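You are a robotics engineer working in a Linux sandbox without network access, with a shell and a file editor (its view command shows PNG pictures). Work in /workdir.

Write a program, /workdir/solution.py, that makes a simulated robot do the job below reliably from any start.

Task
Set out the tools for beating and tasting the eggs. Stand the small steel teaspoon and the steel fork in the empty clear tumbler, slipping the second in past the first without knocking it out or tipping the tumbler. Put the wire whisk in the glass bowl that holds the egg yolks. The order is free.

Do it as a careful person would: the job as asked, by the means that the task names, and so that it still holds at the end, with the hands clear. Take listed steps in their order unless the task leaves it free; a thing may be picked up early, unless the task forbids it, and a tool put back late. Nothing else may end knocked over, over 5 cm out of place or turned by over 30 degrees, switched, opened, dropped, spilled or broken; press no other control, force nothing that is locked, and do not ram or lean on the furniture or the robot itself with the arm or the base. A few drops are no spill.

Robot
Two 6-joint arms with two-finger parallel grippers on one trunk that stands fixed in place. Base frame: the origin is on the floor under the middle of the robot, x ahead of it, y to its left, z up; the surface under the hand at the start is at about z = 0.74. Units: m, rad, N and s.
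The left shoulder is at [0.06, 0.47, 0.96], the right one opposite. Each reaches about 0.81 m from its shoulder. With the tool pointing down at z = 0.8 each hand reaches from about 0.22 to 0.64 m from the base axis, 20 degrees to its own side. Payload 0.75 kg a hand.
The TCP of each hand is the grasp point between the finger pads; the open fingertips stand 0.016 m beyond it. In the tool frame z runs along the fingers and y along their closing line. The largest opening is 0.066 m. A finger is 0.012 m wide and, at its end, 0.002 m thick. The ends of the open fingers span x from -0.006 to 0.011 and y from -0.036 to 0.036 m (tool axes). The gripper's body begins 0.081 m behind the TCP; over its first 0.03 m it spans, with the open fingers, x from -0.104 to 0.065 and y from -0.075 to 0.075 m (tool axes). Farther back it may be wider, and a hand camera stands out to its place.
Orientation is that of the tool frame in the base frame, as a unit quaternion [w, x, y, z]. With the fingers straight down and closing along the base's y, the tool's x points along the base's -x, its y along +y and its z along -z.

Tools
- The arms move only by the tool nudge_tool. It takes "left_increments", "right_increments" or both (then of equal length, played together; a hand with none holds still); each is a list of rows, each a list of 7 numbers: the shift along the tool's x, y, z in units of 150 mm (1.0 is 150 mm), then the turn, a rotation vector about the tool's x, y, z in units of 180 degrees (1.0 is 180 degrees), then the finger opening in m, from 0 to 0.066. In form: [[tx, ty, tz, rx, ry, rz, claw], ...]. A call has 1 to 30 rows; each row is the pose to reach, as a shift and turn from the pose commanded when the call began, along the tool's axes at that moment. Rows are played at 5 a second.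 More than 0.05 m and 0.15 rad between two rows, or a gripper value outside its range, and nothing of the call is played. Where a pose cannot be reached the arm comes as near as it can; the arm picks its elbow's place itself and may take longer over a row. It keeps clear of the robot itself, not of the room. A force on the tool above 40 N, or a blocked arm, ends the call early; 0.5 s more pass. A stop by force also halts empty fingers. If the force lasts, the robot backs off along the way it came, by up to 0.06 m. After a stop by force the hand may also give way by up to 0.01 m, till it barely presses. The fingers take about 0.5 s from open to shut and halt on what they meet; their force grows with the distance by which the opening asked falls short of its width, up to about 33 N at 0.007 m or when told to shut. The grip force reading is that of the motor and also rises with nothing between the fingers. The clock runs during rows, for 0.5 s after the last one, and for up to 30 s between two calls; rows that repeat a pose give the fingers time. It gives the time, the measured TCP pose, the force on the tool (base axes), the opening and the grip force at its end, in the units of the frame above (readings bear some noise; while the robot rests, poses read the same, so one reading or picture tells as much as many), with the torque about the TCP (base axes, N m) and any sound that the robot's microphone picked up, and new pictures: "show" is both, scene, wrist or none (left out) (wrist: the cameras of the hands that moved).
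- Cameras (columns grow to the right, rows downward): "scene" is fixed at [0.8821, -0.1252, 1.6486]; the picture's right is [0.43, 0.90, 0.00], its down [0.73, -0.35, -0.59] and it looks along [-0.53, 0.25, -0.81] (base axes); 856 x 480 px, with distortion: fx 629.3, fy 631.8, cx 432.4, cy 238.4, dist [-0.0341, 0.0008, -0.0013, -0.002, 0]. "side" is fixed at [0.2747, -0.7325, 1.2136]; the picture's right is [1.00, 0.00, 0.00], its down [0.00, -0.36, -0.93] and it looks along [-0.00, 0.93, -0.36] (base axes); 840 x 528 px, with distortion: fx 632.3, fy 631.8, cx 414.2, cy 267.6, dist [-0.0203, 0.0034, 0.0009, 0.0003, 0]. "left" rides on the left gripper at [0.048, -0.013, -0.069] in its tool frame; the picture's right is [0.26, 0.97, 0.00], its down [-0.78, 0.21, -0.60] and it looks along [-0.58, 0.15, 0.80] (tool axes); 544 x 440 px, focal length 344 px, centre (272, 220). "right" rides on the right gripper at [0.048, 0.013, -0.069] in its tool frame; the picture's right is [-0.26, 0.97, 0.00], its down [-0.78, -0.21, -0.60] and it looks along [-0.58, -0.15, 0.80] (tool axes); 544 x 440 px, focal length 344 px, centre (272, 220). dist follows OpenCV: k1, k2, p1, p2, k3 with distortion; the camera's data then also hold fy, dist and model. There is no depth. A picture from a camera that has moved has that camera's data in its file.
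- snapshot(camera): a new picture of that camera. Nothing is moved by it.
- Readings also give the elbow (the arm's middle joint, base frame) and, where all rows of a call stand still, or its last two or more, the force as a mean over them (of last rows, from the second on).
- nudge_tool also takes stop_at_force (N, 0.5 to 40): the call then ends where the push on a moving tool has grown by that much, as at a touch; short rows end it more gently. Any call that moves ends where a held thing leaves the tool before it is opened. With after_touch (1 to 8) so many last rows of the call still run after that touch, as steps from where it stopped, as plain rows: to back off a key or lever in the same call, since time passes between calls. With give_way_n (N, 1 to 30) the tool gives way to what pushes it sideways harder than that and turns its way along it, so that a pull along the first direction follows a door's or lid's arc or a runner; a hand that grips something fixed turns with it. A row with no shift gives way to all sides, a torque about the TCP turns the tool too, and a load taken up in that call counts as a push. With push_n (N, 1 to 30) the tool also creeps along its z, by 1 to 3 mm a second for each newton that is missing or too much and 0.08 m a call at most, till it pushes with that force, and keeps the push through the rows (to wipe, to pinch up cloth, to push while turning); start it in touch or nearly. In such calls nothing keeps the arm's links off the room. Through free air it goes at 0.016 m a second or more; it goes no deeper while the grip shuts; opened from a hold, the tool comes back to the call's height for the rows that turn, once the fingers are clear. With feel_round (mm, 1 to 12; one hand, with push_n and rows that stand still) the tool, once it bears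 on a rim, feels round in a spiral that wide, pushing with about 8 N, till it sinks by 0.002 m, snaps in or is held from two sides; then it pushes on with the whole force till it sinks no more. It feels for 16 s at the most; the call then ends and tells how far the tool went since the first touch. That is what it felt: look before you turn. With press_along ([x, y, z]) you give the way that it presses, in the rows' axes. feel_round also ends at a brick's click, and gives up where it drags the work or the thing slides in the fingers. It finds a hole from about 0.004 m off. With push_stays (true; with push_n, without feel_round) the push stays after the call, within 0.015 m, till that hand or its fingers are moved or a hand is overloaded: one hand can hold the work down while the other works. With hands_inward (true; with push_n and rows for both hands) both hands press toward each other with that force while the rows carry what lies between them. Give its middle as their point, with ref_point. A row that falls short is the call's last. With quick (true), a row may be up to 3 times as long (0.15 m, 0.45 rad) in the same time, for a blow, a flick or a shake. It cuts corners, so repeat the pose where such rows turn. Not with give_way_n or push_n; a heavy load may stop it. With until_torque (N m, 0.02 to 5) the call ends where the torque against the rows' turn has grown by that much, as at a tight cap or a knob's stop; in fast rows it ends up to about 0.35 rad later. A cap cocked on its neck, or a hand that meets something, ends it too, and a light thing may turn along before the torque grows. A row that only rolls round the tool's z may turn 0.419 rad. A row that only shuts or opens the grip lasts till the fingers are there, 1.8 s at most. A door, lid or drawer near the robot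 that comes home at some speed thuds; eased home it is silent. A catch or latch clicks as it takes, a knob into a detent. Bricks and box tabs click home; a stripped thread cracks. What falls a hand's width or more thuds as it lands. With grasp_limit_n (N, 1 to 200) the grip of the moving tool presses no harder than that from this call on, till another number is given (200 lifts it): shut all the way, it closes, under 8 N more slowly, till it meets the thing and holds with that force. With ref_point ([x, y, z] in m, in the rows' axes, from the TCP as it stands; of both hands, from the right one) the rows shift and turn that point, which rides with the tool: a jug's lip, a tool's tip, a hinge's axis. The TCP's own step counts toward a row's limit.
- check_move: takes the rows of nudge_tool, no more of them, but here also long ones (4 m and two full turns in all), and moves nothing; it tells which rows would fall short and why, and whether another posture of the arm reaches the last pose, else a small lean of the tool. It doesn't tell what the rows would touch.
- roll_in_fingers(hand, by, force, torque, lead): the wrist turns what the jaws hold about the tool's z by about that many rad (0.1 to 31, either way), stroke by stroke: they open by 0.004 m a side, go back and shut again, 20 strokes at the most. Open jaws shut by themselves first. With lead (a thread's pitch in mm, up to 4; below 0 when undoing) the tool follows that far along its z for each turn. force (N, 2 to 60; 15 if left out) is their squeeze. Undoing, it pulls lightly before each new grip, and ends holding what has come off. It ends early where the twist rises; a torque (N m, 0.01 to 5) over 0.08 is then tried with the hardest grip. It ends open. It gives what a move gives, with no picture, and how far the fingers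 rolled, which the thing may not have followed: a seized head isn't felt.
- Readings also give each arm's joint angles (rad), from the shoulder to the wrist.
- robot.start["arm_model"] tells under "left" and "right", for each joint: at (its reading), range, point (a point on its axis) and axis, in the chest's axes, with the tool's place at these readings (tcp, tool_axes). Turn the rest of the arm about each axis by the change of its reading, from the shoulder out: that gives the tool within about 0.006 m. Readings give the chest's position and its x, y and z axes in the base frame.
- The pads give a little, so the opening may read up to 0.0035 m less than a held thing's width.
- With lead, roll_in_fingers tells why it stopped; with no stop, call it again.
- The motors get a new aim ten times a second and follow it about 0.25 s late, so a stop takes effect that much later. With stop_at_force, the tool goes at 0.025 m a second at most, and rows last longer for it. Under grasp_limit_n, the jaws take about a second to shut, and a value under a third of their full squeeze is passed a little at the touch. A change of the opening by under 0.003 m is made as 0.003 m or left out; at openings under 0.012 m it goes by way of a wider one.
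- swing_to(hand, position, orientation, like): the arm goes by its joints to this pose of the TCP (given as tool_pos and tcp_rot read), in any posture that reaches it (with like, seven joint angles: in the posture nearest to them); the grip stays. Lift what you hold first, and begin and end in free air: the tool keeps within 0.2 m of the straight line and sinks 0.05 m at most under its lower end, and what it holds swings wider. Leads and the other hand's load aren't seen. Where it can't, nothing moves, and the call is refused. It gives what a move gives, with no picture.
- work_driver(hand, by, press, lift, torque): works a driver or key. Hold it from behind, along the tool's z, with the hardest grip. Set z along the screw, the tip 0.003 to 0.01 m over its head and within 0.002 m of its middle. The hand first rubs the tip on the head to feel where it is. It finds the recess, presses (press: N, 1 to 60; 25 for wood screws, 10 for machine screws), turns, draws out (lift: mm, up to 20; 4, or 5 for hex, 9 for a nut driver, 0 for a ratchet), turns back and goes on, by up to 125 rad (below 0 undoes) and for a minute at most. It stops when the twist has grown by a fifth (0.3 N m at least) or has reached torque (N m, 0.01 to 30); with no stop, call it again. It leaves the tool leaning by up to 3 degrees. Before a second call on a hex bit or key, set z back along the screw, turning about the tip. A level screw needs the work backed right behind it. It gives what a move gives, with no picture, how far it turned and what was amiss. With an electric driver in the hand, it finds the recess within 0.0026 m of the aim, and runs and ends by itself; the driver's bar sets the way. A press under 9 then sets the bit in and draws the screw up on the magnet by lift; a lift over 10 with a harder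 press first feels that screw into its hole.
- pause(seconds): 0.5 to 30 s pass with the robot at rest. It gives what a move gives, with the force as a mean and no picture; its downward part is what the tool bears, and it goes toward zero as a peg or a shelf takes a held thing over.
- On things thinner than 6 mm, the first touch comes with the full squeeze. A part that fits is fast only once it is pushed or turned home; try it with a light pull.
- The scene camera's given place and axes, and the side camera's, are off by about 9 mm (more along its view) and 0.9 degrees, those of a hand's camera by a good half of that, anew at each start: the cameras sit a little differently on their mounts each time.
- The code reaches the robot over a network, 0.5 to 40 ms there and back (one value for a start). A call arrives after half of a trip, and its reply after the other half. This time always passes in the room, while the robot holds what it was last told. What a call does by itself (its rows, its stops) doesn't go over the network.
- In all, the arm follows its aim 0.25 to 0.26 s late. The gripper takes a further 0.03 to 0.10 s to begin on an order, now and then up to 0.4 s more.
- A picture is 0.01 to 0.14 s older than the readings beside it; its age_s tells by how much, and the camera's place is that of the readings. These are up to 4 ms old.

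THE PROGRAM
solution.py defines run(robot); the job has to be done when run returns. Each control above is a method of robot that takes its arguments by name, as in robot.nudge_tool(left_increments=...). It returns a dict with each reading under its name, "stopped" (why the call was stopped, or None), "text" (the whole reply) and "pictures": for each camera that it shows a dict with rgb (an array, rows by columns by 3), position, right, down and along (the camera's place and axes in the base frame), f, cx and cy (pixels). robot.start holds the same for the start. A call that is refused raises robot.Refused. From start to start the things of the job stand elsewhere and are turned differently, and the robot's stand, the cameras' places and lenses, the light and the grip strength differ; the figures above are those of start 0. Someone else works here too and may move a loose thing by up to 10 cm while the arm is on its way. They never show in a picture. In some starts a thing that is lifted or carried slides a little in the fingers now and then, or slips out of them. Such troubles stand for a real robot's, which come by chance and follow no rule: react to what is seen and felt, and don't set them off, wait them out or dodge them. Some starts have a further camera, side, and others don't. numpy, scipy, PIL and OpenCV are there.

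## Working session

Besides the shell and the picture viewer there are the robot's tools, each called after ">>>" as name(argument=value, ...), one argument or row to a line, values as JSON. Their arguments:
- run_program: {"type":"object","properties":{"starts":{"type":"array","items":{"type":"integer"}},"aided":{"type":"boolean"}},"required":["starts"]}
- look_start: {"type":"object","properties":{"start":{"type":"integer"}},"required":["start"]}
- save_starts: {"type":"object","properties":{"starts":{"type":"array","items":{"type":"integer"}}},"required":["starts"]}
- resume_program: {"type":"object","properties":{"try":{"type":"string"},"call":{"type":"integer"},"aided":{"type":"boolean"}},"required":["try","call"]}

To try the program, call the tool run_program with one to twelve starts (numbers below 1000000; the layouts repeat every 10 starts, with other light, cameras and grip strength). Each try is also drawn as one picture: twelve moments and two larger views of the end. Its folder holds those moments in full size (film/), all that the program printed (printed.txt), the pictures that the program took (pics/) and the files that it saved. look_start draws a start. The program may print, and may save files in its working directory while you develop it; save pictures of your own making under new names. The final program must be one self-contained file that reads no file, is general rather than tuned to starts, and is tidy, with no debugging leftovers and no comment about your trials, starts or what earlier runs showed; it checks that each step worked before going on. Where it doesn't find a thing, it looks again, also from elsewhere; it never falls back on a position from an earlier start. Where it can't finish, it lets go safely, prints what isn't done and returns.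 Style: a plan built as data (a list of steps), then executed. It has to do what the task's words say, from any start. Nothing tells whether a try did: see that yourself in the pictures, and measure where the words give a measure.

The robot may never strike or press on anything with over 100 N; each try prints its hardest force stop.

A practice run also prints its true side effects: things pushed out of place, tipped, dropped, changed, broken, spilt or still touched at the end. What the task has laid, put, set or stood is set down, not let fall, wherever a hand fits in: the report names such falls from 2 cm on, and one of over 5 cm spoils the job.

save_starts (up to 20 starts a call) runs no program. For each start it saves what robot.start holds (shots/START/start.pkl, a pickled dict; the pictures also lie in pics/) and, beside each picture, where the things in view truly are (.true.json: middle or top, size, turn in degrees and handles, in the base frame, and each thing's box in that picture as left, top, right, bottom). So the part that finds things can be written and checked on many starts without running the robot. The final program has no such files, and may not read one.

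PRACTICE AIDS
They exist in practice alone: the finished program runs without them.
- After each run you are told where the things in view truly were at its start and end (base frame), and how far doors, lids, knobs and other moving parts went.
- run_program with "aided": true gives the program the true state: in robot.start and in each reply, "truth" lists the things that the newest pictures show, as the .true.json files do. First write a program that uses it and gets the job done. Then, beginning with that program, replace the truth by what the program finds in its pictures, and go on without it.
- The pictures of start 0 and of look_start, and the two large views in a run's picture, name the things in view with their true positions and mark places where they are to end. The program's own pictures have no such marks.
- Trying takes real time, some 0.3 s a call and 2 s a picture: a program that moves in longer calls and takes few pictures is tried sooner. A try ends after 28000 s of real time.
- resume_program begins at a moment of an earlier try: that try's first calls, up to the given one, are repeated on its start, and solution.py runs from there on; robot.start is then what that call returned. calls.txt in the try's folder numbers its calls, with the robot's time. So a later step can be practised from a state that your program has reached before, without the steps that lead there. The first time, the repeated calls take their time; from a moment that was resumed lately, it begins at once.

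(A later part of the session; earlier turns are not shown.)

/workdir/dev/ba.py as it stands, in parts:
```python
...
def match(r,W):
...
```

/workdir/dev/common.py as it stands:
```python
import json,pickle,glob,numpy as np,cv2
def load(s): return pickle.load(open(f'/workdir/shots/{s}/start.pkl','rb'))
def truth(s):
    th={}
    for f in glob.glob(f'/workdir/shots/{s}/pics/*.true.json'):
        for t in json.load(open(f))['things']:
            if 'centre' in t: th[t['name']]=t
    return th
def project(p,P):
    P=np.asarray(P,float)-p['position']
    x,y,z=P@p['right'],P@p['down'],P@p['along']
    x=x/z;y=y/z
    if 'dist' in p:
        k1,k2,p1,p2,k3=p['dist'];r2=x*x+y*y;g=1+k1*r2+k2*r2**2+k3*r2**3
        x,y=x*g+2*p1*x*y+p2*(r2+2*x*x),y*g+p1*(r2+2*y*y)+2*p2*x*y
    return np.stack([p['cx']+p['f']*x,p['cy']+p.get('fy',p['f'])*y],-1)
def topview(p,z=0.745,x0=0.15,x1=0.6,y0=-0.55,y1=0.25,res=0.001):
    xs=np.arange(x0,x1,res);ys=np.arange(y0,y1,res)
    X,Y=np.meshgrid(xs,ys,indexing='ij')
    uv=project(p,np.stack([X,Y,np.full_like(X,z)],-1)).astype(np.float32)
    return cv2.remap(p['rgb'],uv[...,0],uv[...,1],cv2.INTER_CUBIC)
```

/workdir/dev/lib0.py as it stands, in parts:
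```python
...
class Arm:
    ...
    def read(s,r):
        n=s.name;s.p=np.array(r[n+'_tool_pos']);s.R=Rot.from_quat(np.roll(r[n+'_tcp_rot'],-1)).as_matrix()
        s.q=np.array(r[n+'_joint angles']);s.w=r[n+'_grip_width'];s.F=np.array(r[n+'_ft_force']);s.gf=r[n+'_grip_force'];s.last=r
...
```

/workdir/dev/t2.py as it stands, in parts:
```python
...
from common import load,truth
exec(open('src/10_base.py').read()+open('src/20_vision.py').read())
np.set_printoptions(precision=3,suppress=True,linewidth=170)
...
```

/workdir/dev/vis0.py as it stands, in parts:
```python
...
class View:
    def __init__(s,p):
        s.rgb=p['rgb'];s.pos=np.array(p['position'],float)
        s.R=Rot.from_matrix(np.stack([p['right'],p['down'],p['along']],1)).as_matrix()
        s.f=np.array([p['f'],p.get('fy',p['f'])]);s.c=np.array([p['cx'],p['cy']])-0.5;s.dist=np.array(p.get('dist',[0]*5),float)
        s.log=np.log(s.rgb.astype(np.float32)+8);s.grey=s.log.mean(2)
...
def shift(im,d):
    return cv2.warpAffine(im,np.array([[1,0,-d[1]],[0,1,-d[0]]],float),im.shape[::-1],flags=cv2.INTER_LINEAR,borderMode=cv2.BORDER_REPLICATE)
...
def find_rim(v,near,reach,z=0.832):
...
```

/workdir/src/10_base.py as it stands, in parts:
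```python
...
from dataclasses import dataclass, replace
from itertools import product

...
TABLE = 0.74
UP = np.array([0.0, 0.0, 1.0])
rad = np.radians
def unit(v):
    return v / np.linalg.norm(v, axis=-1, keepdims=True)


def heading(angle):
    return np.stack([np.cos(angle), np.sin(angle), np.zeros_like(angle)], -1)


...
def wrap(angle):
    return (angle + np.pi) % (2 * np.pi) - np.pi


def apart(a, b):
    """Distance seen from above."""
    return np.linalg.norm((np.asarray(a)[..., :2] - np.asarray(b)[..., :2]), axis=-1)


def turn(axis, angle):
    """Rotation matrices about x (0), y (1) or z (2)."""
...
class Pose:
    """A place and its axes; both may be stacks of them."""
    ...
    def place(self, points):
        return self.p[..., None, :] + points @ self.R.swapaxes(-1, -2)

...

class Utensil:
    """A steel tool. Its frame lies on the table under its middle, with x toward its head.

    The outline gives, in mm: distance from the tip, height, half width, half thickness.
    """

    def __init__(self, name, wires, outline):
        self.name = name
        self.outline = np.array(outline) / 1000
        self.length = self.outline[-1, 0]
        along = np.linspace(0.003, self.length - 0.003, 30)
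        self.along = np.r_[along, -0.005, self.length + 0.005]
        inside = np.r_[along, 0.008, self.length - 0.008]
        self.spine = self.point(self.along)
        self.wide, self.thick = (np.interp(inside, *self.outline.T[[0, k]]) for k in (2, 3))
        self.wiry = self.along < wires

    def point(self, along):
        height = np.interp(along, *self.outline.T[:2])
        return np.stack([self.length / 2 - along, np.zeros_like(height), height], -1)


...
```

View /workdir/pics/v.png

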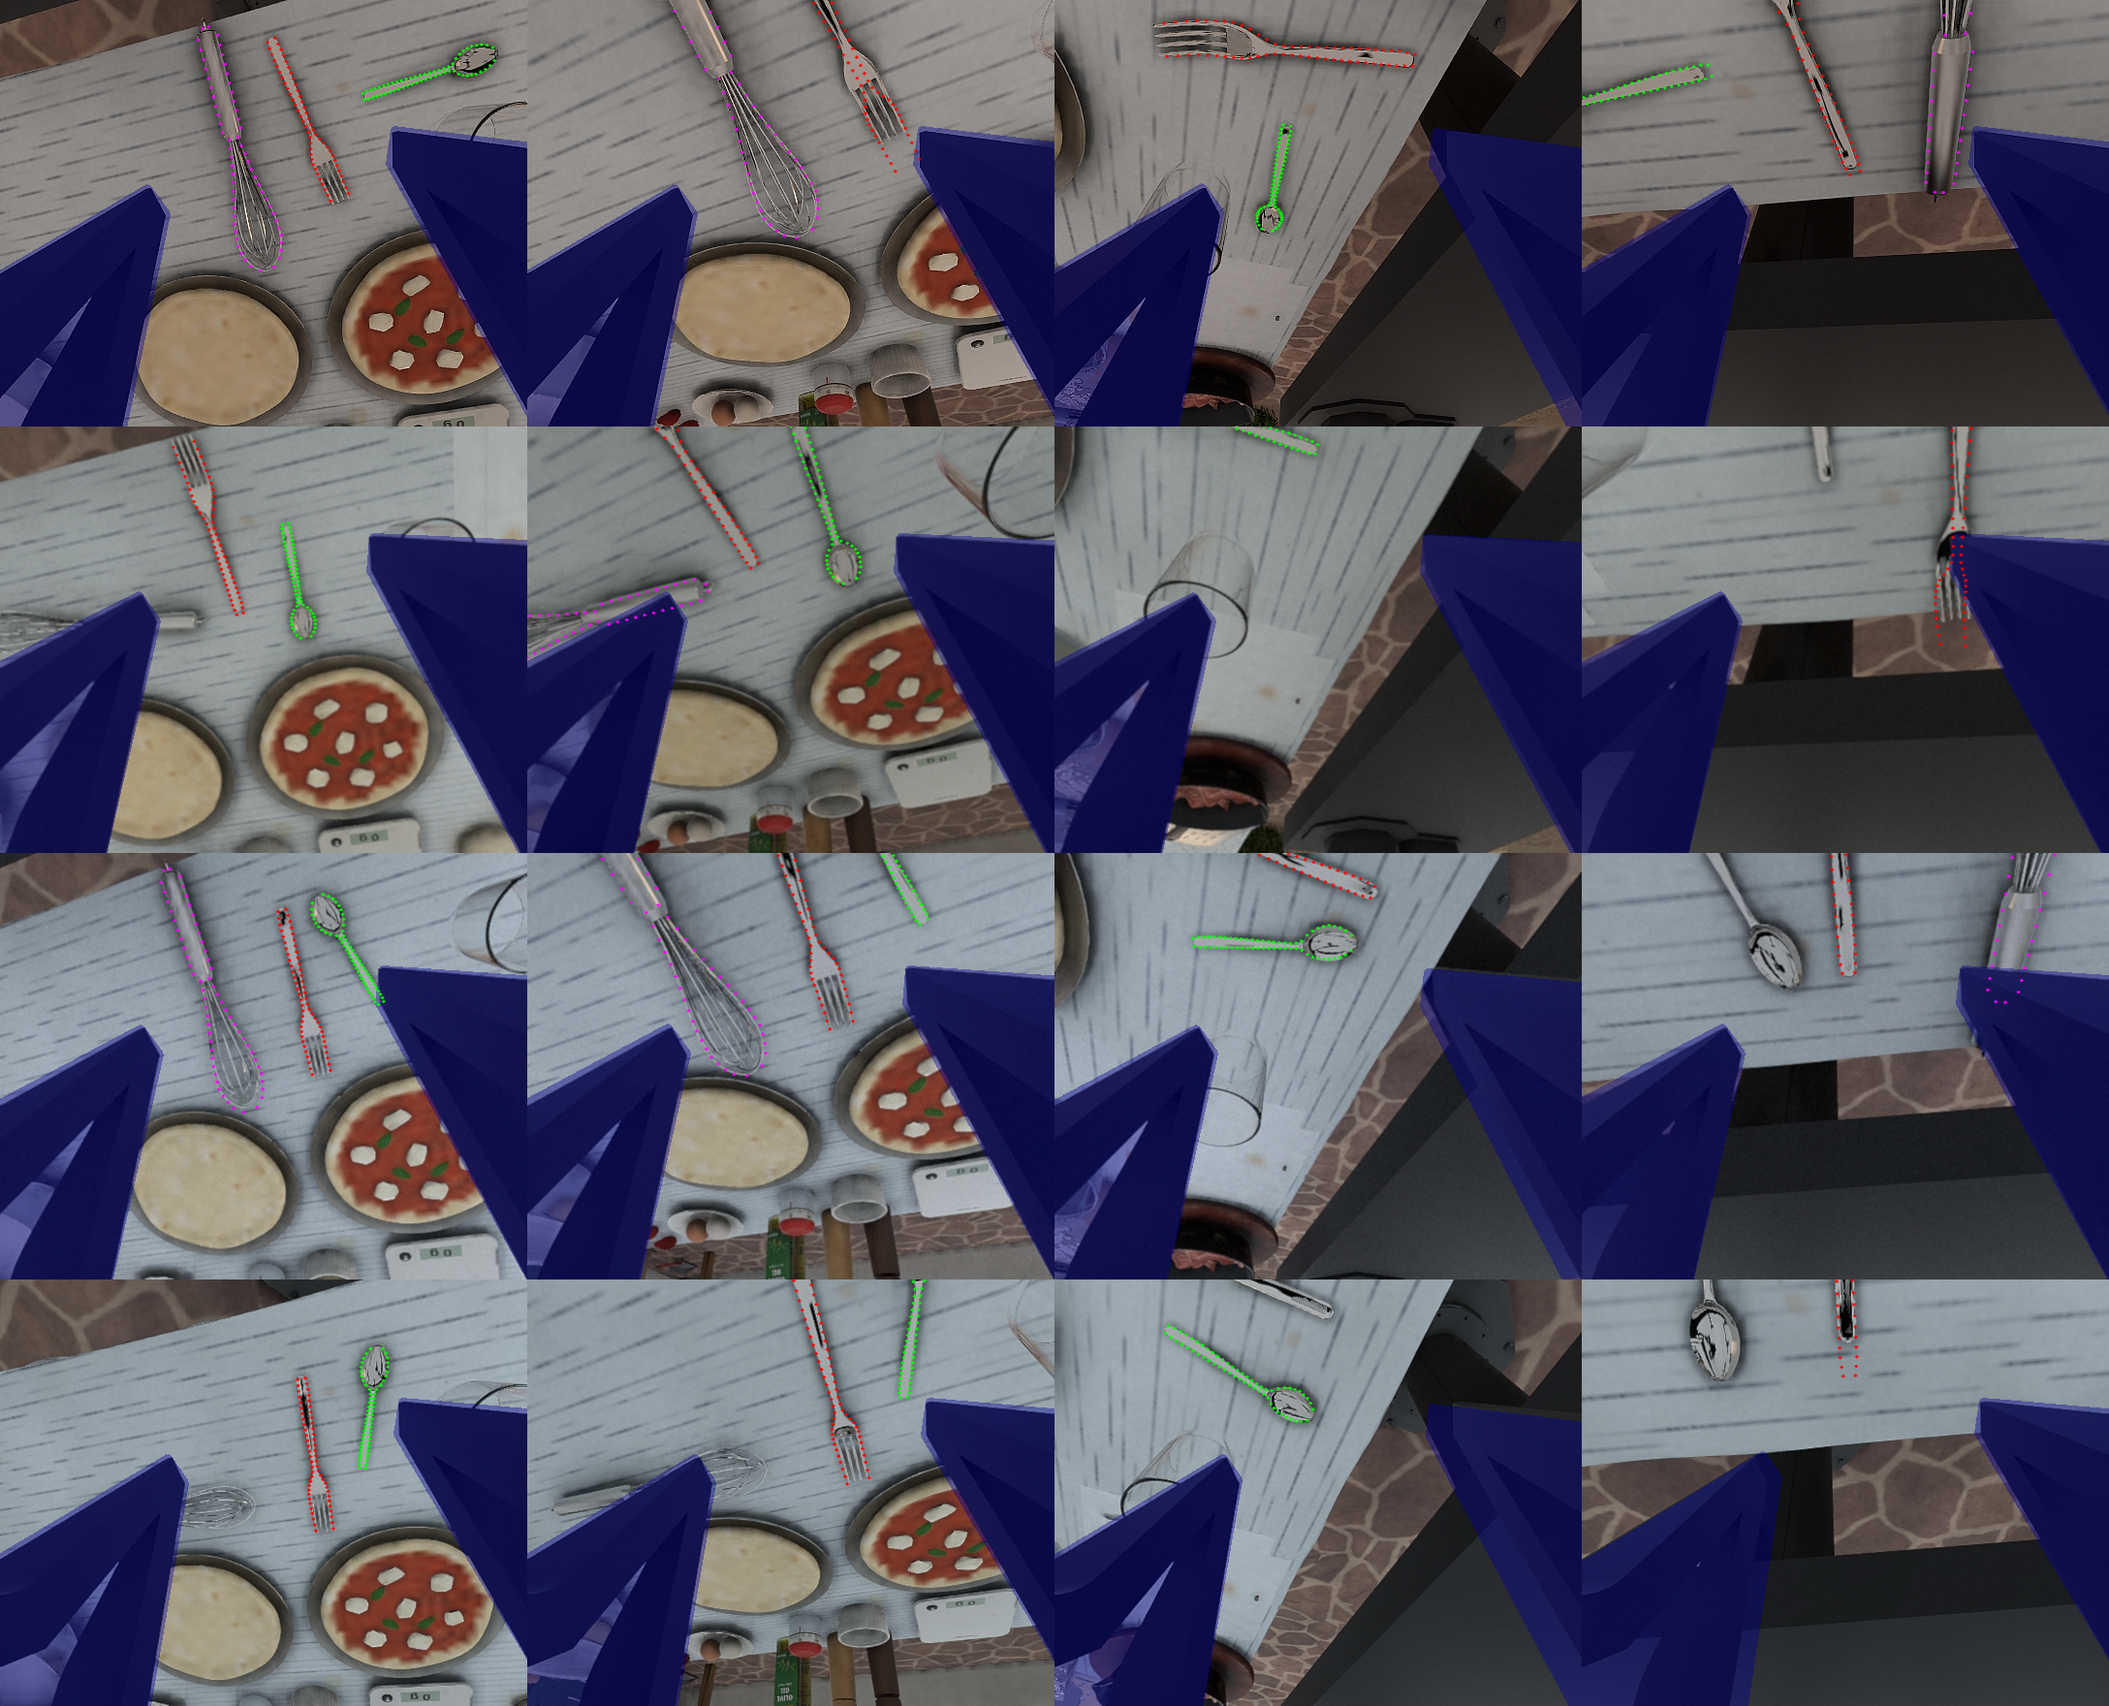

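```bash
cd /workdir && python3 - <<'E'
s=open('src/10_base.py').read()
s=s.replace('''        along = np.linspace(0.003, self.length - 0.003, 30)
        self.along = np.r_[along, -0.005, self.length + 0.005]
        inside = np.r_[along, 0.008, self.length - 0.008]
''','''        along = np.linspace(0.002, self.length - 0.002, SECTIONS)
        self.along = np.r_[along, -0.003, -0.008, self.length + 0.003, self.length + 0.008]
        inside = np.clip(self.along, 0.002, self.length - 0.002)
''').replace('''class Utensil:''','''SECTIONS = 32


class Utensil:''')
s+='''

@dataclass(frozen=True)
class Vessel:
    """A round vessel; its place is the middle of its rim."""
    name: str
    radius: float
    height: float


TUMBLER = Vessel("tumbler", 0.040, 0.092)
BOWL = Vessel("bowl of yolks", 0.103, 0.085)
'''
open('src/10_base.py','w').write(s)
E
cat > src/20_vision.py <<'E'

# ---------------------------------------------------------------- seeing

RANDOM = np.random.default_rng(0)
WORKTOP = np.array([[0.18, -0.60], [0.75, 0.50]])
CIRCLE = heading(np.linspace(0, 2 * np.pi, 48, endpoint=False))
# A finger's edges as its own camera sees them: tool x, y outward from the pad, z.
FINGER_EDGE = np.array([[0.016, 0.024, -0.035], [0.005, 0.0015, 0.016],
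                        [-0.005, 0.0, 0.016], [-0.022, 0.005, -0.035]])


def climb(score, guess, spread, tries=300, rounds=8):
    """Maximise score over rows of parameters by drawing ever closer round the best rows."""
    best, step = np.atleast_2d(guess), np.array(spread, float)
    for _ in range(rounds):
        drawn = best[RANDOM.integers(len(best), size=tries)] + RANDOM.normal(size=(tries, len(step))) * step
        drawn[:len(best)] = best
        value = score(drawn)
        best = drawn[np.argsort(-value)[:12]]
        step = 0.35 * (step + np.minimum(best.std(0), step))
    middle = best.mean(0)
    at_middle = score(middle[None])[0]
    return (middle, at_middle) if at_middle > value.max() - 0.02 else (best[0], value.max())


def table_grid(area, step, height=TABLE):
    x, y = np.meshgrid(*(np.arange(a, b, step) for a, b in zip(*area)), indexing="ij")
    return np.stack([x, y, np.full_like(x, height)], -1)


def around(point, reach):
    return point[:2] + np.array([[-reach], [reach]])


def blur(image, sigma):
    return cv2.GaussianBlur(np.float32(image), (0, 0), sigma)


class View:
    """One picture with its camera. A hand's picture comes with its tool's pose and opening."""

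    def __init__(self, picture, tool=None, opening=None, mount=np.zeros(3)):
        self.eye = np.array(picture["position"], float)
        axes = np.stack([picture["right"], picture["down"], picture["along"]], 1)
        self.R = Rotation.from_matrix(axes).as_matrix()
        self.focal = np.array([picture["f"], picture.get("fy", picture["f"])])
        self.centre = np.array([picture["cx"], picture["cy"]]) - 0.5
        self.lens = picture.get("dist")
        light = np.log(picture["rgb"].astype(np.float32) + 8)
        self.grey = light.mean(2)
        self.warmth = blur(light[..., 0] - light[..., 1:].mean(2), 0.8)
        self.yellow = light[..., 1] - light[..., 2]
        self.clear = np.ones_like(self.grey)
        self.tool, self.opening = tool, opening
        if tool is not None:
            self.eye += tool.R @ mount
            self.hide_fingers()
        self.learn_table()

    def project(self, points):
        q = (points - self.eye) @ self.R
        uv = np.clip(q[..., :2] / np.maximum(q[..., 2:], 0.005), -2, 2)
        if self.lens is not None:
            k1, k2, p1, p2, k3 = self.lens
            r2 = (uv * uv).sum(-1, keepdims=True)
            skew = uv[..., :1] * p2 + uv[..., 1:] * p1
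            uv = uv * (1 + r2 * (k1 + r2 * (k2 + r2 * k3)) + 2 * skew) + r2 * [p2, p1]
        return uv * self.focal + self.centre

    def sample(self, image, uv):
        flat = uv.reshape(-1, 2).astype(np.float32)
        rows = np.resize(flat, (len(flat) // 1000 + 1, 1000, 2))
        return cv2.remap(image, rows, None, cv2.INTER_LINEAR).ravel()[:len(flat)].reshape(uv.shape[:-1])

    def pixel(self, points):
        """What one pixel spans at these places."""
        return np.linalg.norm(points - self.eye, axis=-1) / self.focal[0]

    def at_height(self, point, height):
        """The place at that height on the ray through the point."""
        return self.eye + (point - self.eye) * (height - self.eye[2]) / (point[2] - self.eye[2])

    def finger_edges(self, shift=np.zeros(3)):
        corners = [(FINGER_EDGE + [0, self.opening / 2, 0]) * [1, side, 1] for side in (-1, 1)]
        return self.project(self.tool.place(np.array(corners) - shift[..., None, None, :]))

    def hide_fingers(self):
        for a, b, c, d in self.finger_edges():
            outer, inner = b + 2000 * unit(a - b), c + 2000 * unit(d - c)
            wedge = np.array([outer, b, c, inner, outer + inner - b]).astype(np.int32)
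            cv2.fillPoly(self.clear, [wedge], 0)
            cv2.polylines(self.clear, [wedge], True, 0, 5)

    def mount_error(self):
        """How far the camera sits from its given place, told by the dark fingers' edges."""
        grey = blur(self.grey, 1.5)
        part = np.linspace([0.6, 0.2, 0.02], [0.98, 0.8, 0.4], 8).T[..., None]

        def contrast(shifts):
            edge = self.finger_edges(shifts)
            way = np.diff(edge, axis=2)[..., None, :]
            spots = edge[:, :, :-1, None] + way * part
            out = unit(way)[..., ::-1] * np.array([[1, -1], [-1, 1]])[:, None, None]
            steps = [self.sample(grey, spots + out * d) - self.sample(grey, spots - out * d) for d in (2, 6)]
            return np.clip(steps, 0, 1).mean((0, 2, 3, 4))

        return climb(contrast, np.zeros(3), [0.004] * 3, 600)

    def learn_table(self):
        """Measure each pixel's warmth (tint) and darkness (shade) against the bare table near it."""
        spots = table_grid([(0.25, -0.55), (0.55, 0.3)], 0.004)
        uv = self.project(spots)
        shown = self.sample(self.clear, uv) > 0.99
        self.tint = self.shade = self.plain = self.bare = np.zeros_like(self.grey)
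        if shown.sum() < 50:
            return
        grey, warmth = (self.sample(image, uv[shown]) for image in (self.grey, self.warmth))
        level = np.percentile(grey, 70)
        counts, edges = np.histogram(warmth[grey > level - 0.3], np.arange(-0.6, 0.6, 0.004))
        hue = edges[np.convolve(counts, [1, 2, 3, 2, 1], "same").argmax()] + 0.002
        self.bare = np.float32((abs(blur(self.warmth, 2) - hue) < 0.015) & (self.grey > level - 0.7))
        sigma = min(40, 0.03 / self.pixel(spots[shown]).min())

        def spread(image):
            small = cv2.resize(np.float32(image), None, fx=0.25, fy=0.25, interpolation=cv2.INTER_AREA)
            return cv2.resize(blur(small, sigma / 4), image.shape[::-1])

        for width in (0.04, 0.022):
            table = self.clear * (abs(self.warmth - hue) < width) * (self.grey > level - 0.45)
            weight = spread(table) + 0.01
            hue = (spread(table * self.warmth) + 0.01 * hue) / weight
            level = (spread(table * self.grey) + 0.01 * level) / weight
        self.tint, self.shade = np.float32(self.warmth - hue), np.float32(level - self.grey)
        self.plain = self.clear * (abs(self.tint) < 0.1)


def sections(view, thing, poses):
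    """For each pose and section of a utensil: its pixel, pixels per metre across it, half its width."""
    spine = poses.place(thing.spine)
    across = unit(np.cross(poses.R[:, None, :, 0], spine - view.eye))
    share = across @ poses.R
    middle = view.project(spine)
    step = (view.project(spine + across * 0.005) - middle) / 0.005
    return middle, step, np.hypot(thing.wide * share[..., 1], thing.thick * share[..., 2])


def steel_match(view, thing, poses, slack=0.0, unseen=0.35):
    """How well the picture shows the utensil at each pose; 1 is a perfect match.

    Steel is warmer in hue than the table, or mirrors something much darker or brighter.
    """
    middle, step, half = sections(view, thing, poses)
    beside = half + np.maximum(0.0015, 2.2 / np.maximum(np.linalg.norm(step, axis=-1), 1)) + slack
    offsets = np.array([-beside, beside] + [half * k for k in (-0.85, -0.55, -0.25, 0.25, 0.55, 0.85)])
    uv = middle + offsets[..., None] * step
    grey, tint = view.sample(view.grey, uv), view.sample(view.tint, uv)
    seen = view.sample(view.plain, uv[:2]).min(0) > 0.99
    warm = (tint[2:] - 0.004) / np.where(thing.wiry, 0.018, 0.028)
    dark = (grey[:2].min(0) - grey[2:] - 0.2) / 0.35
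    bright = (grey[2:] - grey[:2].max(0) - 0.1) / 0.3
    halves = np.clip(np.max([warm, dark, bright], 0), 0, 1).reshape(2, 3, *half.shape)
    cue = np.where(thing.wiry, halves.max(1), halves.mean(1))
    cue = 0.5 * (cue.min(0) + cue.mean(0)) - np.clip((tint[:2].max(0) - 0.015) / 0.03, 0, 1)
    beyond_the_ends = np.clip(cue * seen, 0, 1)[:, SECTIONS:].sum(1)
    return np.where(seen, cue, unseen)[:, :SECTIONS].mean(1) - 0.04 * beyond_the_ends


def lying(rows):
    """Poses on the table from rows of x, y, z and yaw."""
    return Pose(rows[..., :3], turn(2, rows[..., 3]))


def candidates(view, thing, seeds):
    """The best poses of a lying utensil whose handle covers one of the seeds, as (score, pose)."""
    rows = np.array([np.c_[seeds + heading(yaw) * 0.2 * thing.length, np.full(len(seeds), yaw)]
                     for yaw in rad(np.arange(0, 360, 4))])
    scores = np.ravel([steel_match(view, thing, lying(part), 0.002) for part in rows])
    rows, found = rows.reshape(-1, 4), []
    for _ in range(6):
        row = rows[scores.argmax()]
        scores[(apart(rows, row) < 0.03) & (abs(wrap(rows[:, 3] - row[3])) < 0.4)] = -1
        row, score = climb(lambda r: steel_match(view, thing, lying(r)) - (8 * (r[:, 2] - TABLE)) ** 2,
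                           row, [0.004, 0.004, 0.003, 0.04], 200, 6)
        found.append((score, lying(row)))
    return found


def overlap(a, pose_a, b, pose_b):
    gaps = apart(pose_a.place(a.spine)[:, None], pose_b.place(b.spine)) - a.wide[:, None] - b.wide
    return max((gaps.min(0) < 0).mean(), (gaps.min(1) < 0).mean()) > 0.3


def identify(view, things, area):
    """The utensils that lie in the area, as {thing: (score, pose)}; no steel is counted twice."""
    spots = table_grid(area, 0.002, TABLE + 0.006)
    uv = view.project(spots)
    cue = np.maximum(view.sample(view.tint, uv) / 0.03, (view.sample(view.shade, uv) - 0.4) / 0.5)
    cue = blur(np.clip(cue, 0, 1), 0.8) * (cv2.blur(view.sample(view.plain, uv), (11, 11)) > 0.8)
    order = np.argsort(-cue[::2, ::2], axis=None)[:500]
    seeds = spots[::2, ::2].reshape(-1, 3)[order] - UP * 0.006
    choices = [[None] + [(thing, *c) for c in candidates(view, thing, seeds) if c[0] > 0.6] for thing in things]

    def worth(choice):
        if any(overlap(a, pose_a, b, pose_b) for (a, _, pose_a), (b, _, pose_b) in combinations(choice, 2)):
            return -1
        return sum((score - 0.6) * thing.length ** 0.5 for thing, score, _ in choice)

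    best = max(([c for c in choice if c] for choice in product(*choices)), key=worth)
    return {thing: (score, pose) for thing, score, pose in best}


def find_tumbler(view, area):
    """The middle of the tumbler's rim, which shows as a thin dark ring, and the share of it seen."""
    spots = table_grid(area, 0.003, TABLE + TUMBLER.height).reshape(-1, 3)
    spots = spots[view.sample(view.clear, view.project(spots)) > 0.5]
    if len(spots) == 0:
        return None, 0
    pixel = np.percentile(view.pixel(spots), 30)
    size = int(np.clip(0.004 / pixel, 2, 12))
    disc = lambda r: cv2.getStructuringElement(cv2.MORPH_ELLIPSE, (2 * r + 1, 2 * r + 1))
    line = cv2.morphologyEx(blur(view.grey, 0.7), cv2.MORPH_BLACKHAT, disc(size)) * view.clear
    wide = cv2.dilate(np.clip(line / 0.3, 0, 1), disc(max(1, size // 2)))
    ring = CIRCLE * (TUMBLER.radius - 0.0015)
    spots = np.concatenate([view.eye + (spots - view.eye) * k for k in (0.95, 1.0, 1.05)])
    rough = sum(view.sample(wide, view.project(spots + point)) for point in ring[::2])
    soft = blur(np.sqrt(line), max(0.7, 0.0007 / pixel))

    def pixels(rows):
        ray = unit(rows[:, :3] - view.eye)
        return view.project(Pose(rows[:, :3] + ray * rows[:, 3:4], turn(0, rows[:, 4]) @ turn(1, rows[:, 5])).place(ring))

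    fits = [climb(lambda r: view.sample(soft, pixels(r)).mean(1) - 0.5 * (r[:, 4:] ** 2).sum(1),
                  np.r_[spots[k], 0, 0, 0], [0.001, 0.001, 0.001, 6 * pixel, 0.03, 0.03])
            for k in np.argsort(-rough)[:3]]
    row = max(fits, key=lambda fit: fit[1])[0]
    share = (view.sample(cv2.dilate(line, disc(1)), pixels(row[None])) > 0.12).mean()
    return row[:3] + unit(row[:3] - view.eye) * row[3], share


def find_bowl(view, area):
    """The middle of the rim of the bluish bowl that has yolks in it, and the share of its edge seen."""
    spots = table_grid(area, 0.006, TABLE + BOWL.height)
    yellow = view.yellow - np.median(view.yellow[view.plain > 0]) if view.plain.any() else view.yellow
    yolk = np.float32((yellow > 0.5) & (view.tint > 0.5) & (view.tint < 1.3 * yellow))
    share = cv2.blur(view.sample(yolk, view.project(spots - UP * (BOWL.height - 0.015))), (15, 15))
    spots = spots[share > 0.06]
    if len(spots) == 0:
        return None, 0
    walls = np.array([CIRCLE * BOWL.radius * r - UP * BOWL.height * d for r, d in ((1, 0), (0.88, 0.4), (0.7, 0.72))])
    tint = blur(view.tint, 1)

    def edge(centres, gap):
        middle = view.project(centres)[:, None]
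        out = view.project(centres[:, None, None] + walls) - middle[:, None]
        out = np.take_along_axis(out, np.linalg.norm(out, axis=-1).argmax(1)[:, None, :, None], 1)[:, 0]
        inner, outer = (view.sample(tint, middle + out * k) for k in (1 - gap, 1 + gap))
        seen = view.sample(view.clear, middle + out * (1 + gap)) > 0.99
        return np.where(seen, np.clip((np.minimum(outer, 0) - inner) / 0.06, 0, 1), 0.3).mean(1)

    first = spots[edge(spots, 0.1).argmax()]
    centre, _ = climb(lambda c: edge(c, 0.025) + edge(c, 0.06) - (10 * (c[:, 2] - first[2])) ** 2, first, [0.006] * 3)
    return centre, edge(centre[None], 0.06)[0]
E
sed -i 's/from itertools import product/from itertools import combinations, product/; /least_squares/d' src/10_base.py
cat > dev/t3.py <<'E'
import sys,time,pickle;sys.path.insert(0,'dev')
from common import load,truth
exec(open('src/10_base.py').read()+open('src/20_vision.py').read())
np.set_printoptions(precision=3,suppress=True,linewidth=170)
def e(c,t,z): return 'None' if c is None else (c-[*t['centre'][:2],z])*1000//1
for s in range(20):
    th=truth(s);line=f'{s:2d}'
    for cam in('scene','side'):
        v=View(load(s)['pictures'][cam]);t0=time.time()
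        c,q=find_bowl(v,WORKTOP);line+=f"| {cam} bowl {e(c,th['glass bowl'],0.825)} {q:.2f} {time.time()-t0:.1f}s";t0=time.time()
        c,q=find_tumbler(v,[(0.2,-0.15),(0.55,0.3)]);line+=f" tum {e(c,th['tumbler'],0.832)} {q:.2f} {time.time()-t0:.1f}s"
    print(line)
import vis0
for st in(0,1,6,8):
    d=pickle.load(open(f'runs/004_start{st}/data.pkl','rb'));th=d['th']
    for s in d['shots']:
        if s['tag'] in('ins35_0.17_1.0','ins35_-0.05_0.96','ins-35_-0.05_0.96','ins-35_-0.05_0.9'):
            v=View(s['pic'],Pose(s['p'],s['R']),s['w']);t0=time.time();C=np.array(th['tumbler']['centre'])
            c,q=find_tumbler(v,around(C,0.13));dt=time.time()-t0;c0,q0,_=vis0.find_rim(vis0.View(s['pic']),C,0.06)
            b,qb=find_bowl(v,WORKTOP)
            print(st,s['hand'][0],s['tag'][3:],e(c,th['tumbler'],0.832),f'{q:.2f} {dt:.1f}s old',e(c0,th['tumbler'],0.832),f'{q0:.2f} bowl',e(b,th['glass bowl'],0.825),f'{qb:.2f}')
E
python3 dev/t3.py
```

```text
 0| scene bowl [-6. 11. 14.] 0.81 0.2s tum [-13.  20.  10.] 1.00 0.2s| side bowl None 0.00 0.0s tum [-7. -6. -2.] 0.81 0.2s
 1| scene bowl [  4. -11.  11.] 0.93 0.1s tum [-7. -3.  4.] 1.00 0.2s| side bowl None 0.00 0.0s tum [-1. -8.  4.] 0.62 0.2s
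 2| scene bowl [ 19. -18.  -2.] 0.80 0.1s tum [ 14.  -4. -17.] 0.94 0.2s| side bowl [  74. -187.    7.] 0.19 0.1s tum [132. 227. -19.] 0.75 0.2s
 3| scene bowl [17.  4.  8.] 0.98 0.1s tum [ -7.   6. -22.] 0.58 0.2s| side bowl None 0.00 0.0s tum [ 9.  0. -6.] 0.54 0.2s
 4| scene bowl [-9.  8. 11.] 0.72 0.1s tum [-11.  15.   8.] 0.90 0.2s| side bowl None 0.00 0.0s tum [  4. -16. -11.] 0.69 0.2s
 5| scene bowl [ -3. -22.   0.] 0.84 0.1s tum [ -4. -15. -10.] 0.94 0.2s| side bowl [  68. -175.    2.] 0.24 0.2s tum [124. 312. -34.] 0.88 0.2s
 6| scene bowl [ 24. -26.   7.] 0.82 0.1s tum [ 21. -16.   5.] 1.00 0.2s| side bowl None 0.00 0.0s tum [-82. 168.   3.] 0.92 0.2s
 7| scene bowl [26. -7. 20.] 0.65 0.1s tum [15. -1. -9.] 0.75 0.2s| side bowl [ 130. -748.    0.] 0.27 0.2s tum [ 79. -15. -25.] 0.40 0.2s
 8| scene bowl [ 10. -31.   9.] 0.79 0.1s tum [  4. -17.   4.] 0.98 0.2s| side bowl None 0.00 0.0s tum [109. 109.  36.] 0.77 0.2s
 9| scene bowl [ 25. -16. -13.] 0.72 0.1s tum [ 18.  -8. -27.] 1.00 0.2s| side bowl [  25. -838.    1.] 0.25 0.1s tum [11. -5.  1.] 0.69 0.2s
10| scene bowl [ 9.  7. 16.] 0.95 0.1s tum [15.  1. 20.] 0.85 0.2s| side bowl [ 143. -284.    7.] 0.20 0.1s tum [ -8.   9. -14.] 0.75 0.2s
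11| scene bowl [ -2. -15.   3.] 0.81 0.1s tum [-6. -7.  0.] 1.00 0.2s| side bowl None 0.00 0.0s tum [ -5. -14.  -1.] 0.52 0.2s
12| scene bowl [ -2. -10.   8.] 0.72 0.1s tum [-6. -4.  5.] 1.00 0.2s| side bowl None 0.00 0.0s tum [-4. -9. 11.] 0.69 0.2s
13| scene bowl [ -1. -13.   8.] 0.93 0.2s tum [  1. -10.  10.] 0.83 0.2s| side bowl [ 158. -336.   -6.] 0.12 0.1s tum [ 179. -248.   -4.] 0.48 0.2s
14| scene bowl [-20.  -3.   9.] 0.72 0.1s tum [-18.   4.   7.] 1.00 0.2s| side bowl [-2. -3.  3.] 0.63 0.1s tum [-1. -3.  0.] 0.85 0.2s
15| scene bowl [20. -1.  7.] 0.96 0.1s tum [  3.   1. -23.] 0.73 0.2s| side bowl None 0.00 0.0s tum [ -7.  29. -14.] 0.88 0.2s
16| scene bowl [  5. -18.   3.] 0.68 0.1s tum [  4. -12.   5.] 1.00 0.2s| side bowl None 0.00 0.0s tum [ 55. 282. -21.] 0.96 0.2s
17| scene bowl [20. -4. 10.] 0.90 0.1s tum [-11.   1. -78.] 0.62 0.2s| side bowl None 0.00 0.0s tum [-7. 10.  8.] 0.90 0.2s
18| scene bowl [-1. 21. 26.] 0.60 0.1s tum [-8. 17. -7.] 1.00 0.2s| side bowl None 0.00 0.0s tum [  8. -46.  18.] 0.79 0.2s
19| scene bowl None 0.00 0.0s tum [12. -8.  4.] 0.79 0.2s| side bowl None 0.00 0.0s tum [ 5. -3.  2.] 0.69 0.2s
0 r -35_-0.05_0.96 [-4. -3.  2.] 1.00 0.1s old [-5. -3.  2.] 1.00 bowl [-5. -8.  1.] 0.54
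0 r -35_-0.05_0.9 [-5. -2.  2.] 0.71 0.1s old [-5. -2.  2.] 0.74 bowl [-1. -4. -4.] 0.48
0 r 35_0.17_1.0 [ -7. -11.  -8.] 1.00 0.1s old [ -7. -11.  -9.] 1.00 bowl None 0.00
0 r 35_-0.05_0.96 [-1. -9. -3.] 1.00 0.1s old [-1. -9. -3.] 1.00 bowl [ -7. -11. -11.] 0.45
0 l -35_-0.05_0.96 [ 1. -4. -5.] 1.00 0.1s old [ 0. -4. -5.] 1.00 bowl None 0.00
0 l -35_-0.05_0.9 [-2. -5. -6.] 0.81 0.1s old [-2. -5. -5.] 0.82 bowl None 0.00
0 l 35_0.17_1.0 [  5. -16.   5.] 1.00 0.1s old [  4. -15.   5.] 0.82 bowl None 0.00
0 l 35_-0.05_0.96 [ 6. -4. -1.] 1.00 0.1s old [ 5. -4. -1.] 1.00 bowl None 0.00
1 r -35_-0.05_0.96 [ 9.  3. -5.] 1.00 0.1s old [ 9.  3. -5.] 1.00 bowl [14. -9. -2.] 0.54
1 r -35_-0.05_0.9 [ 7.  2. -7.] 0.90 0.1s old [ 6.  2. -7.] 0.90 bowl [12. -9. -7.] 0.51
1 r 35_0.17_1.0 [-12.   1.  -6.] 1.00 0.1s old [-12.   2.  -6.] 0.99 bowl None 0.00
1 r 35_-0.05_0.96 [-10.   3.  -8.] 1.00 0.1s old [-9.  2. -8.] 1.00 bowl [-16. -10.  -9.] 0.39
1 l -35_-0.05_0.96 [  0.   1. -11.] 1.00 0.1s old [  0.   1. -11.] 1.00 bowl None 0.00
1 l -35_-0.05_0.9 [ -2.   4. -13.] 0.73 0.1s old [ -2.   4. -13.] 0.77 bowl None 0.00
1 l 35_0.17_1.0 [-3. -6. -1.] 1.00 0.1s old [-3. -6. -1.] 0.95 bowl None 0.00
1 l 35_-0.05_0.96 [ 0. -1. -8.] 1.00 0.1s old [ 0. -1. -8.] 1.00 bowl None 0.00
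6 r -35_-0.05_0.96 [ 0. -9. -4.] 1.00 0.1s old [ 0. -9. -4.] 1.00 bowl [ -3. -12. -13.] 0.59
6 r -35_-0.05_0.9 [ 1. -9. -4.] 0.75 0.1s old [ 1. -9. -4.] 0.77 bowl [ -1. -17.  -9.] 0.50
6 r 35_0.17_1.0 [ 5.  0. 13.] 0.85 0.1s old [ 5.  1. 12.] 0.83 bowl None 0.00
6 r 35_-0.05_0.96 [ 4. -1.  1.] 1.00 0.1s old [ 4. -1.  1.] 1.00 bowl None 0.00
6 l -35_-0.05_0.96 [12.  4. -7.] 1.00 0.1s old [12.  4. -7.] 1.00 bowl None 0.00
6 l -35_-0.05_0.9 [ 9.  4. -8.] 0.73 0.1s old [ 9.  4. -8.] 0.74 bowl None 0.00
6 l 35_0.17_1.0 [-1.  7. -8.] 1.00 0.1s old [-2.  7. -7.] 0.99 bowl None 0.00
6 l 35_-0.05_0.96 [ 0. 13. -8.] 1.00 0.1s old [ 0. 13. -7.] 1.00 bowl None 0.00
8 r -35_-0.05_0.96 [ -6.  -8. -15.] 1.00 0.1s old [ -6.  -9. -14.] 1.00 bowl [  0. -34.  -8.] 0.56
8 r -35_-0.05_0.9 [ -1. -13. -15.] 0.77 0.1s old [ -1. -13. -15.] 0.79 bowl [  5. -49.  -3.] 0.52
8 r 35_0.17_1.0 [21.  1. 17.] 0.73 0.1s old [21.  1. 17.] 0.71 bowl None 0.00
8 r 35_-0.05_0.96 [ 0. -3. -3.] 1.00 0.1s old [ 0. -3. -3.] 1.00 bowl [  6. -27.  -3.] 0.44
8 l -35_-0.05_0.96 [ 1. -3. -7.] 1.00 0.1s old [ 1. -3. -8.] 1.00 bowl None 0.00
8 l -35_-0.05_0.9 [ 1.  0. -8.] 0.79 0.1s old [ 1.  0. -9.] 0.81 bowl None 0.00
8 l 35_0.17_1.0 [-15.  -6. -16.] 1.00 0.1s old [-15.  -7. -17.] 1.00 bowl None 0.00
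8 l 35_-0.05_0.96 [ -9.  -5. -10.] 1.00 0.1s old [ -9.  -5. -11.] 1.00 bowl None 0.00
```

```bash
cd /workdir && python3 - <<'E'
import sys;sys.path.insert(0,'dev')
from common import load,truth
exec(open('src/10_base.py').read()+open('src/20_vision.py').read())
np.set_printoptions(precision=2,suppress=True,linewidth=170)
ims=[]
for s in range(20):
    p=load(s)['pictures']['scene'];v=View(p);th=truth(s);B=np.array(th['glass bowl']['centre'])
    g=table_grid(around(B,0.07),0.002,0.755);uv=v.project(g)
    y=v.sample(v.yellow-np.median(v.yellow[v.bare>0]),uv);t=v.sample(v.tint,uv);m=y>np.percentile(y,95)*0.8
    g2=table_grid(around(B,0.09),0.002,0.8);t2=v.sample(v.tint,v.project(g2))
    print(s,'yolk y,t',np.median(y[m]).round(2),np.median(t[m]).round(2),m.sum(),'bowl tint',np.percentile(t2,[10,30,50,70]))
    if s in(19,18,7,16,4,9):
        c=v.project(B).astype(int);im=p['rgb'][...,::-1].copy();T=cv2.cvtColor(np.clip(128+v.tint*800,0,255).astype(np.uint8),8)
        sl=np.s_[c[1]-80:c[1]+80,c[0]-85:c[0]+85];ims.append(cv2.resize(np.vstack([im[sl],T[sl]]),None,fx=2,fy=2))
cv2.imwrite('pics/v.png',np.hstack(ims))
E
```

```text
0 yolk y,t 0.61 0.76 764 bowl tint [-0.13 -0.09 -0.03  0.  ]
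1 yolk y,t 0.63 0.77 737 bowl tint [-0.13 -0.1  -0.07 -0.01]
2 yolk y,t 0.59 0.73 533 bowl tint [-0.14 -0.1  -0.06 -0.02]
3 yolk y,t 0.64 0.79 696 bowl tint [-0.15 -0.12 -0.09 -0.03]
4 yolk y,t 0.6 0.77 469 bowl tint [-0.11 -0.08 -0.06 -0.01]
5 yolk y,t 0.62 0.74 723 bowl tint [-0.13 -0.1  -0.07 -0.01]
6 yolk y,t 0.62 0.75 498 bowl tint [-0.13 -0.08 -0.05 -0.  ]
7 yolk y,t 0.65 0.75 725 bowl tint [-0.13 -0.09 -0.05  0.02]
8 yolk y,t 0.61 0.74 483 bowl tint [-0.13 -0.09 -0.07 -0.02]
9 yolk y,t 0.61 0.75 697 bowl tint [-0.14 -0.1  -0.05  0.01]
10 yolk y,t 0.64 0.74 756 bowl tint [-0.13 -0.1  -0.07 -0.01]
11 yolk y,t 0.61 0.78 707 bowl tint [-0.13 -0.09 -0.07 -0.01]
12 yolk y,t 0.62 0.77 740 bowl tint [-0.13 -0.1  -0.07  0.  ]
13 yolk y,t 0.64 0.75 740 bowl tint [-0.13 -0.1  -0.07 -0.01]
14 yolk y,t 0.46 0.58 303 bowl tint [-0.11 -0.08 -0.06 -0.01]
15 yolk y,t 0.64 0.8 732 bowl tint [-0.15 -0.11 -0.08 -0.02]
16 yolk y,t 0.57 0.71 362 bowl tint [-0.12 -0.08 -0.06 -0.01]
17 yolk y,t 0.63 0.79 501 bowl tint [-0.15 -0.1  -0.08 -0.05]
18 yolk y,t 0.63 0.79 699 bowl tint [-0.1  -0.06 -0.    0.1 ]
19 yolk y,t 0.06 0.06 411 bowl tint [-0.1  -0.07 -0.04 -0.01]
```

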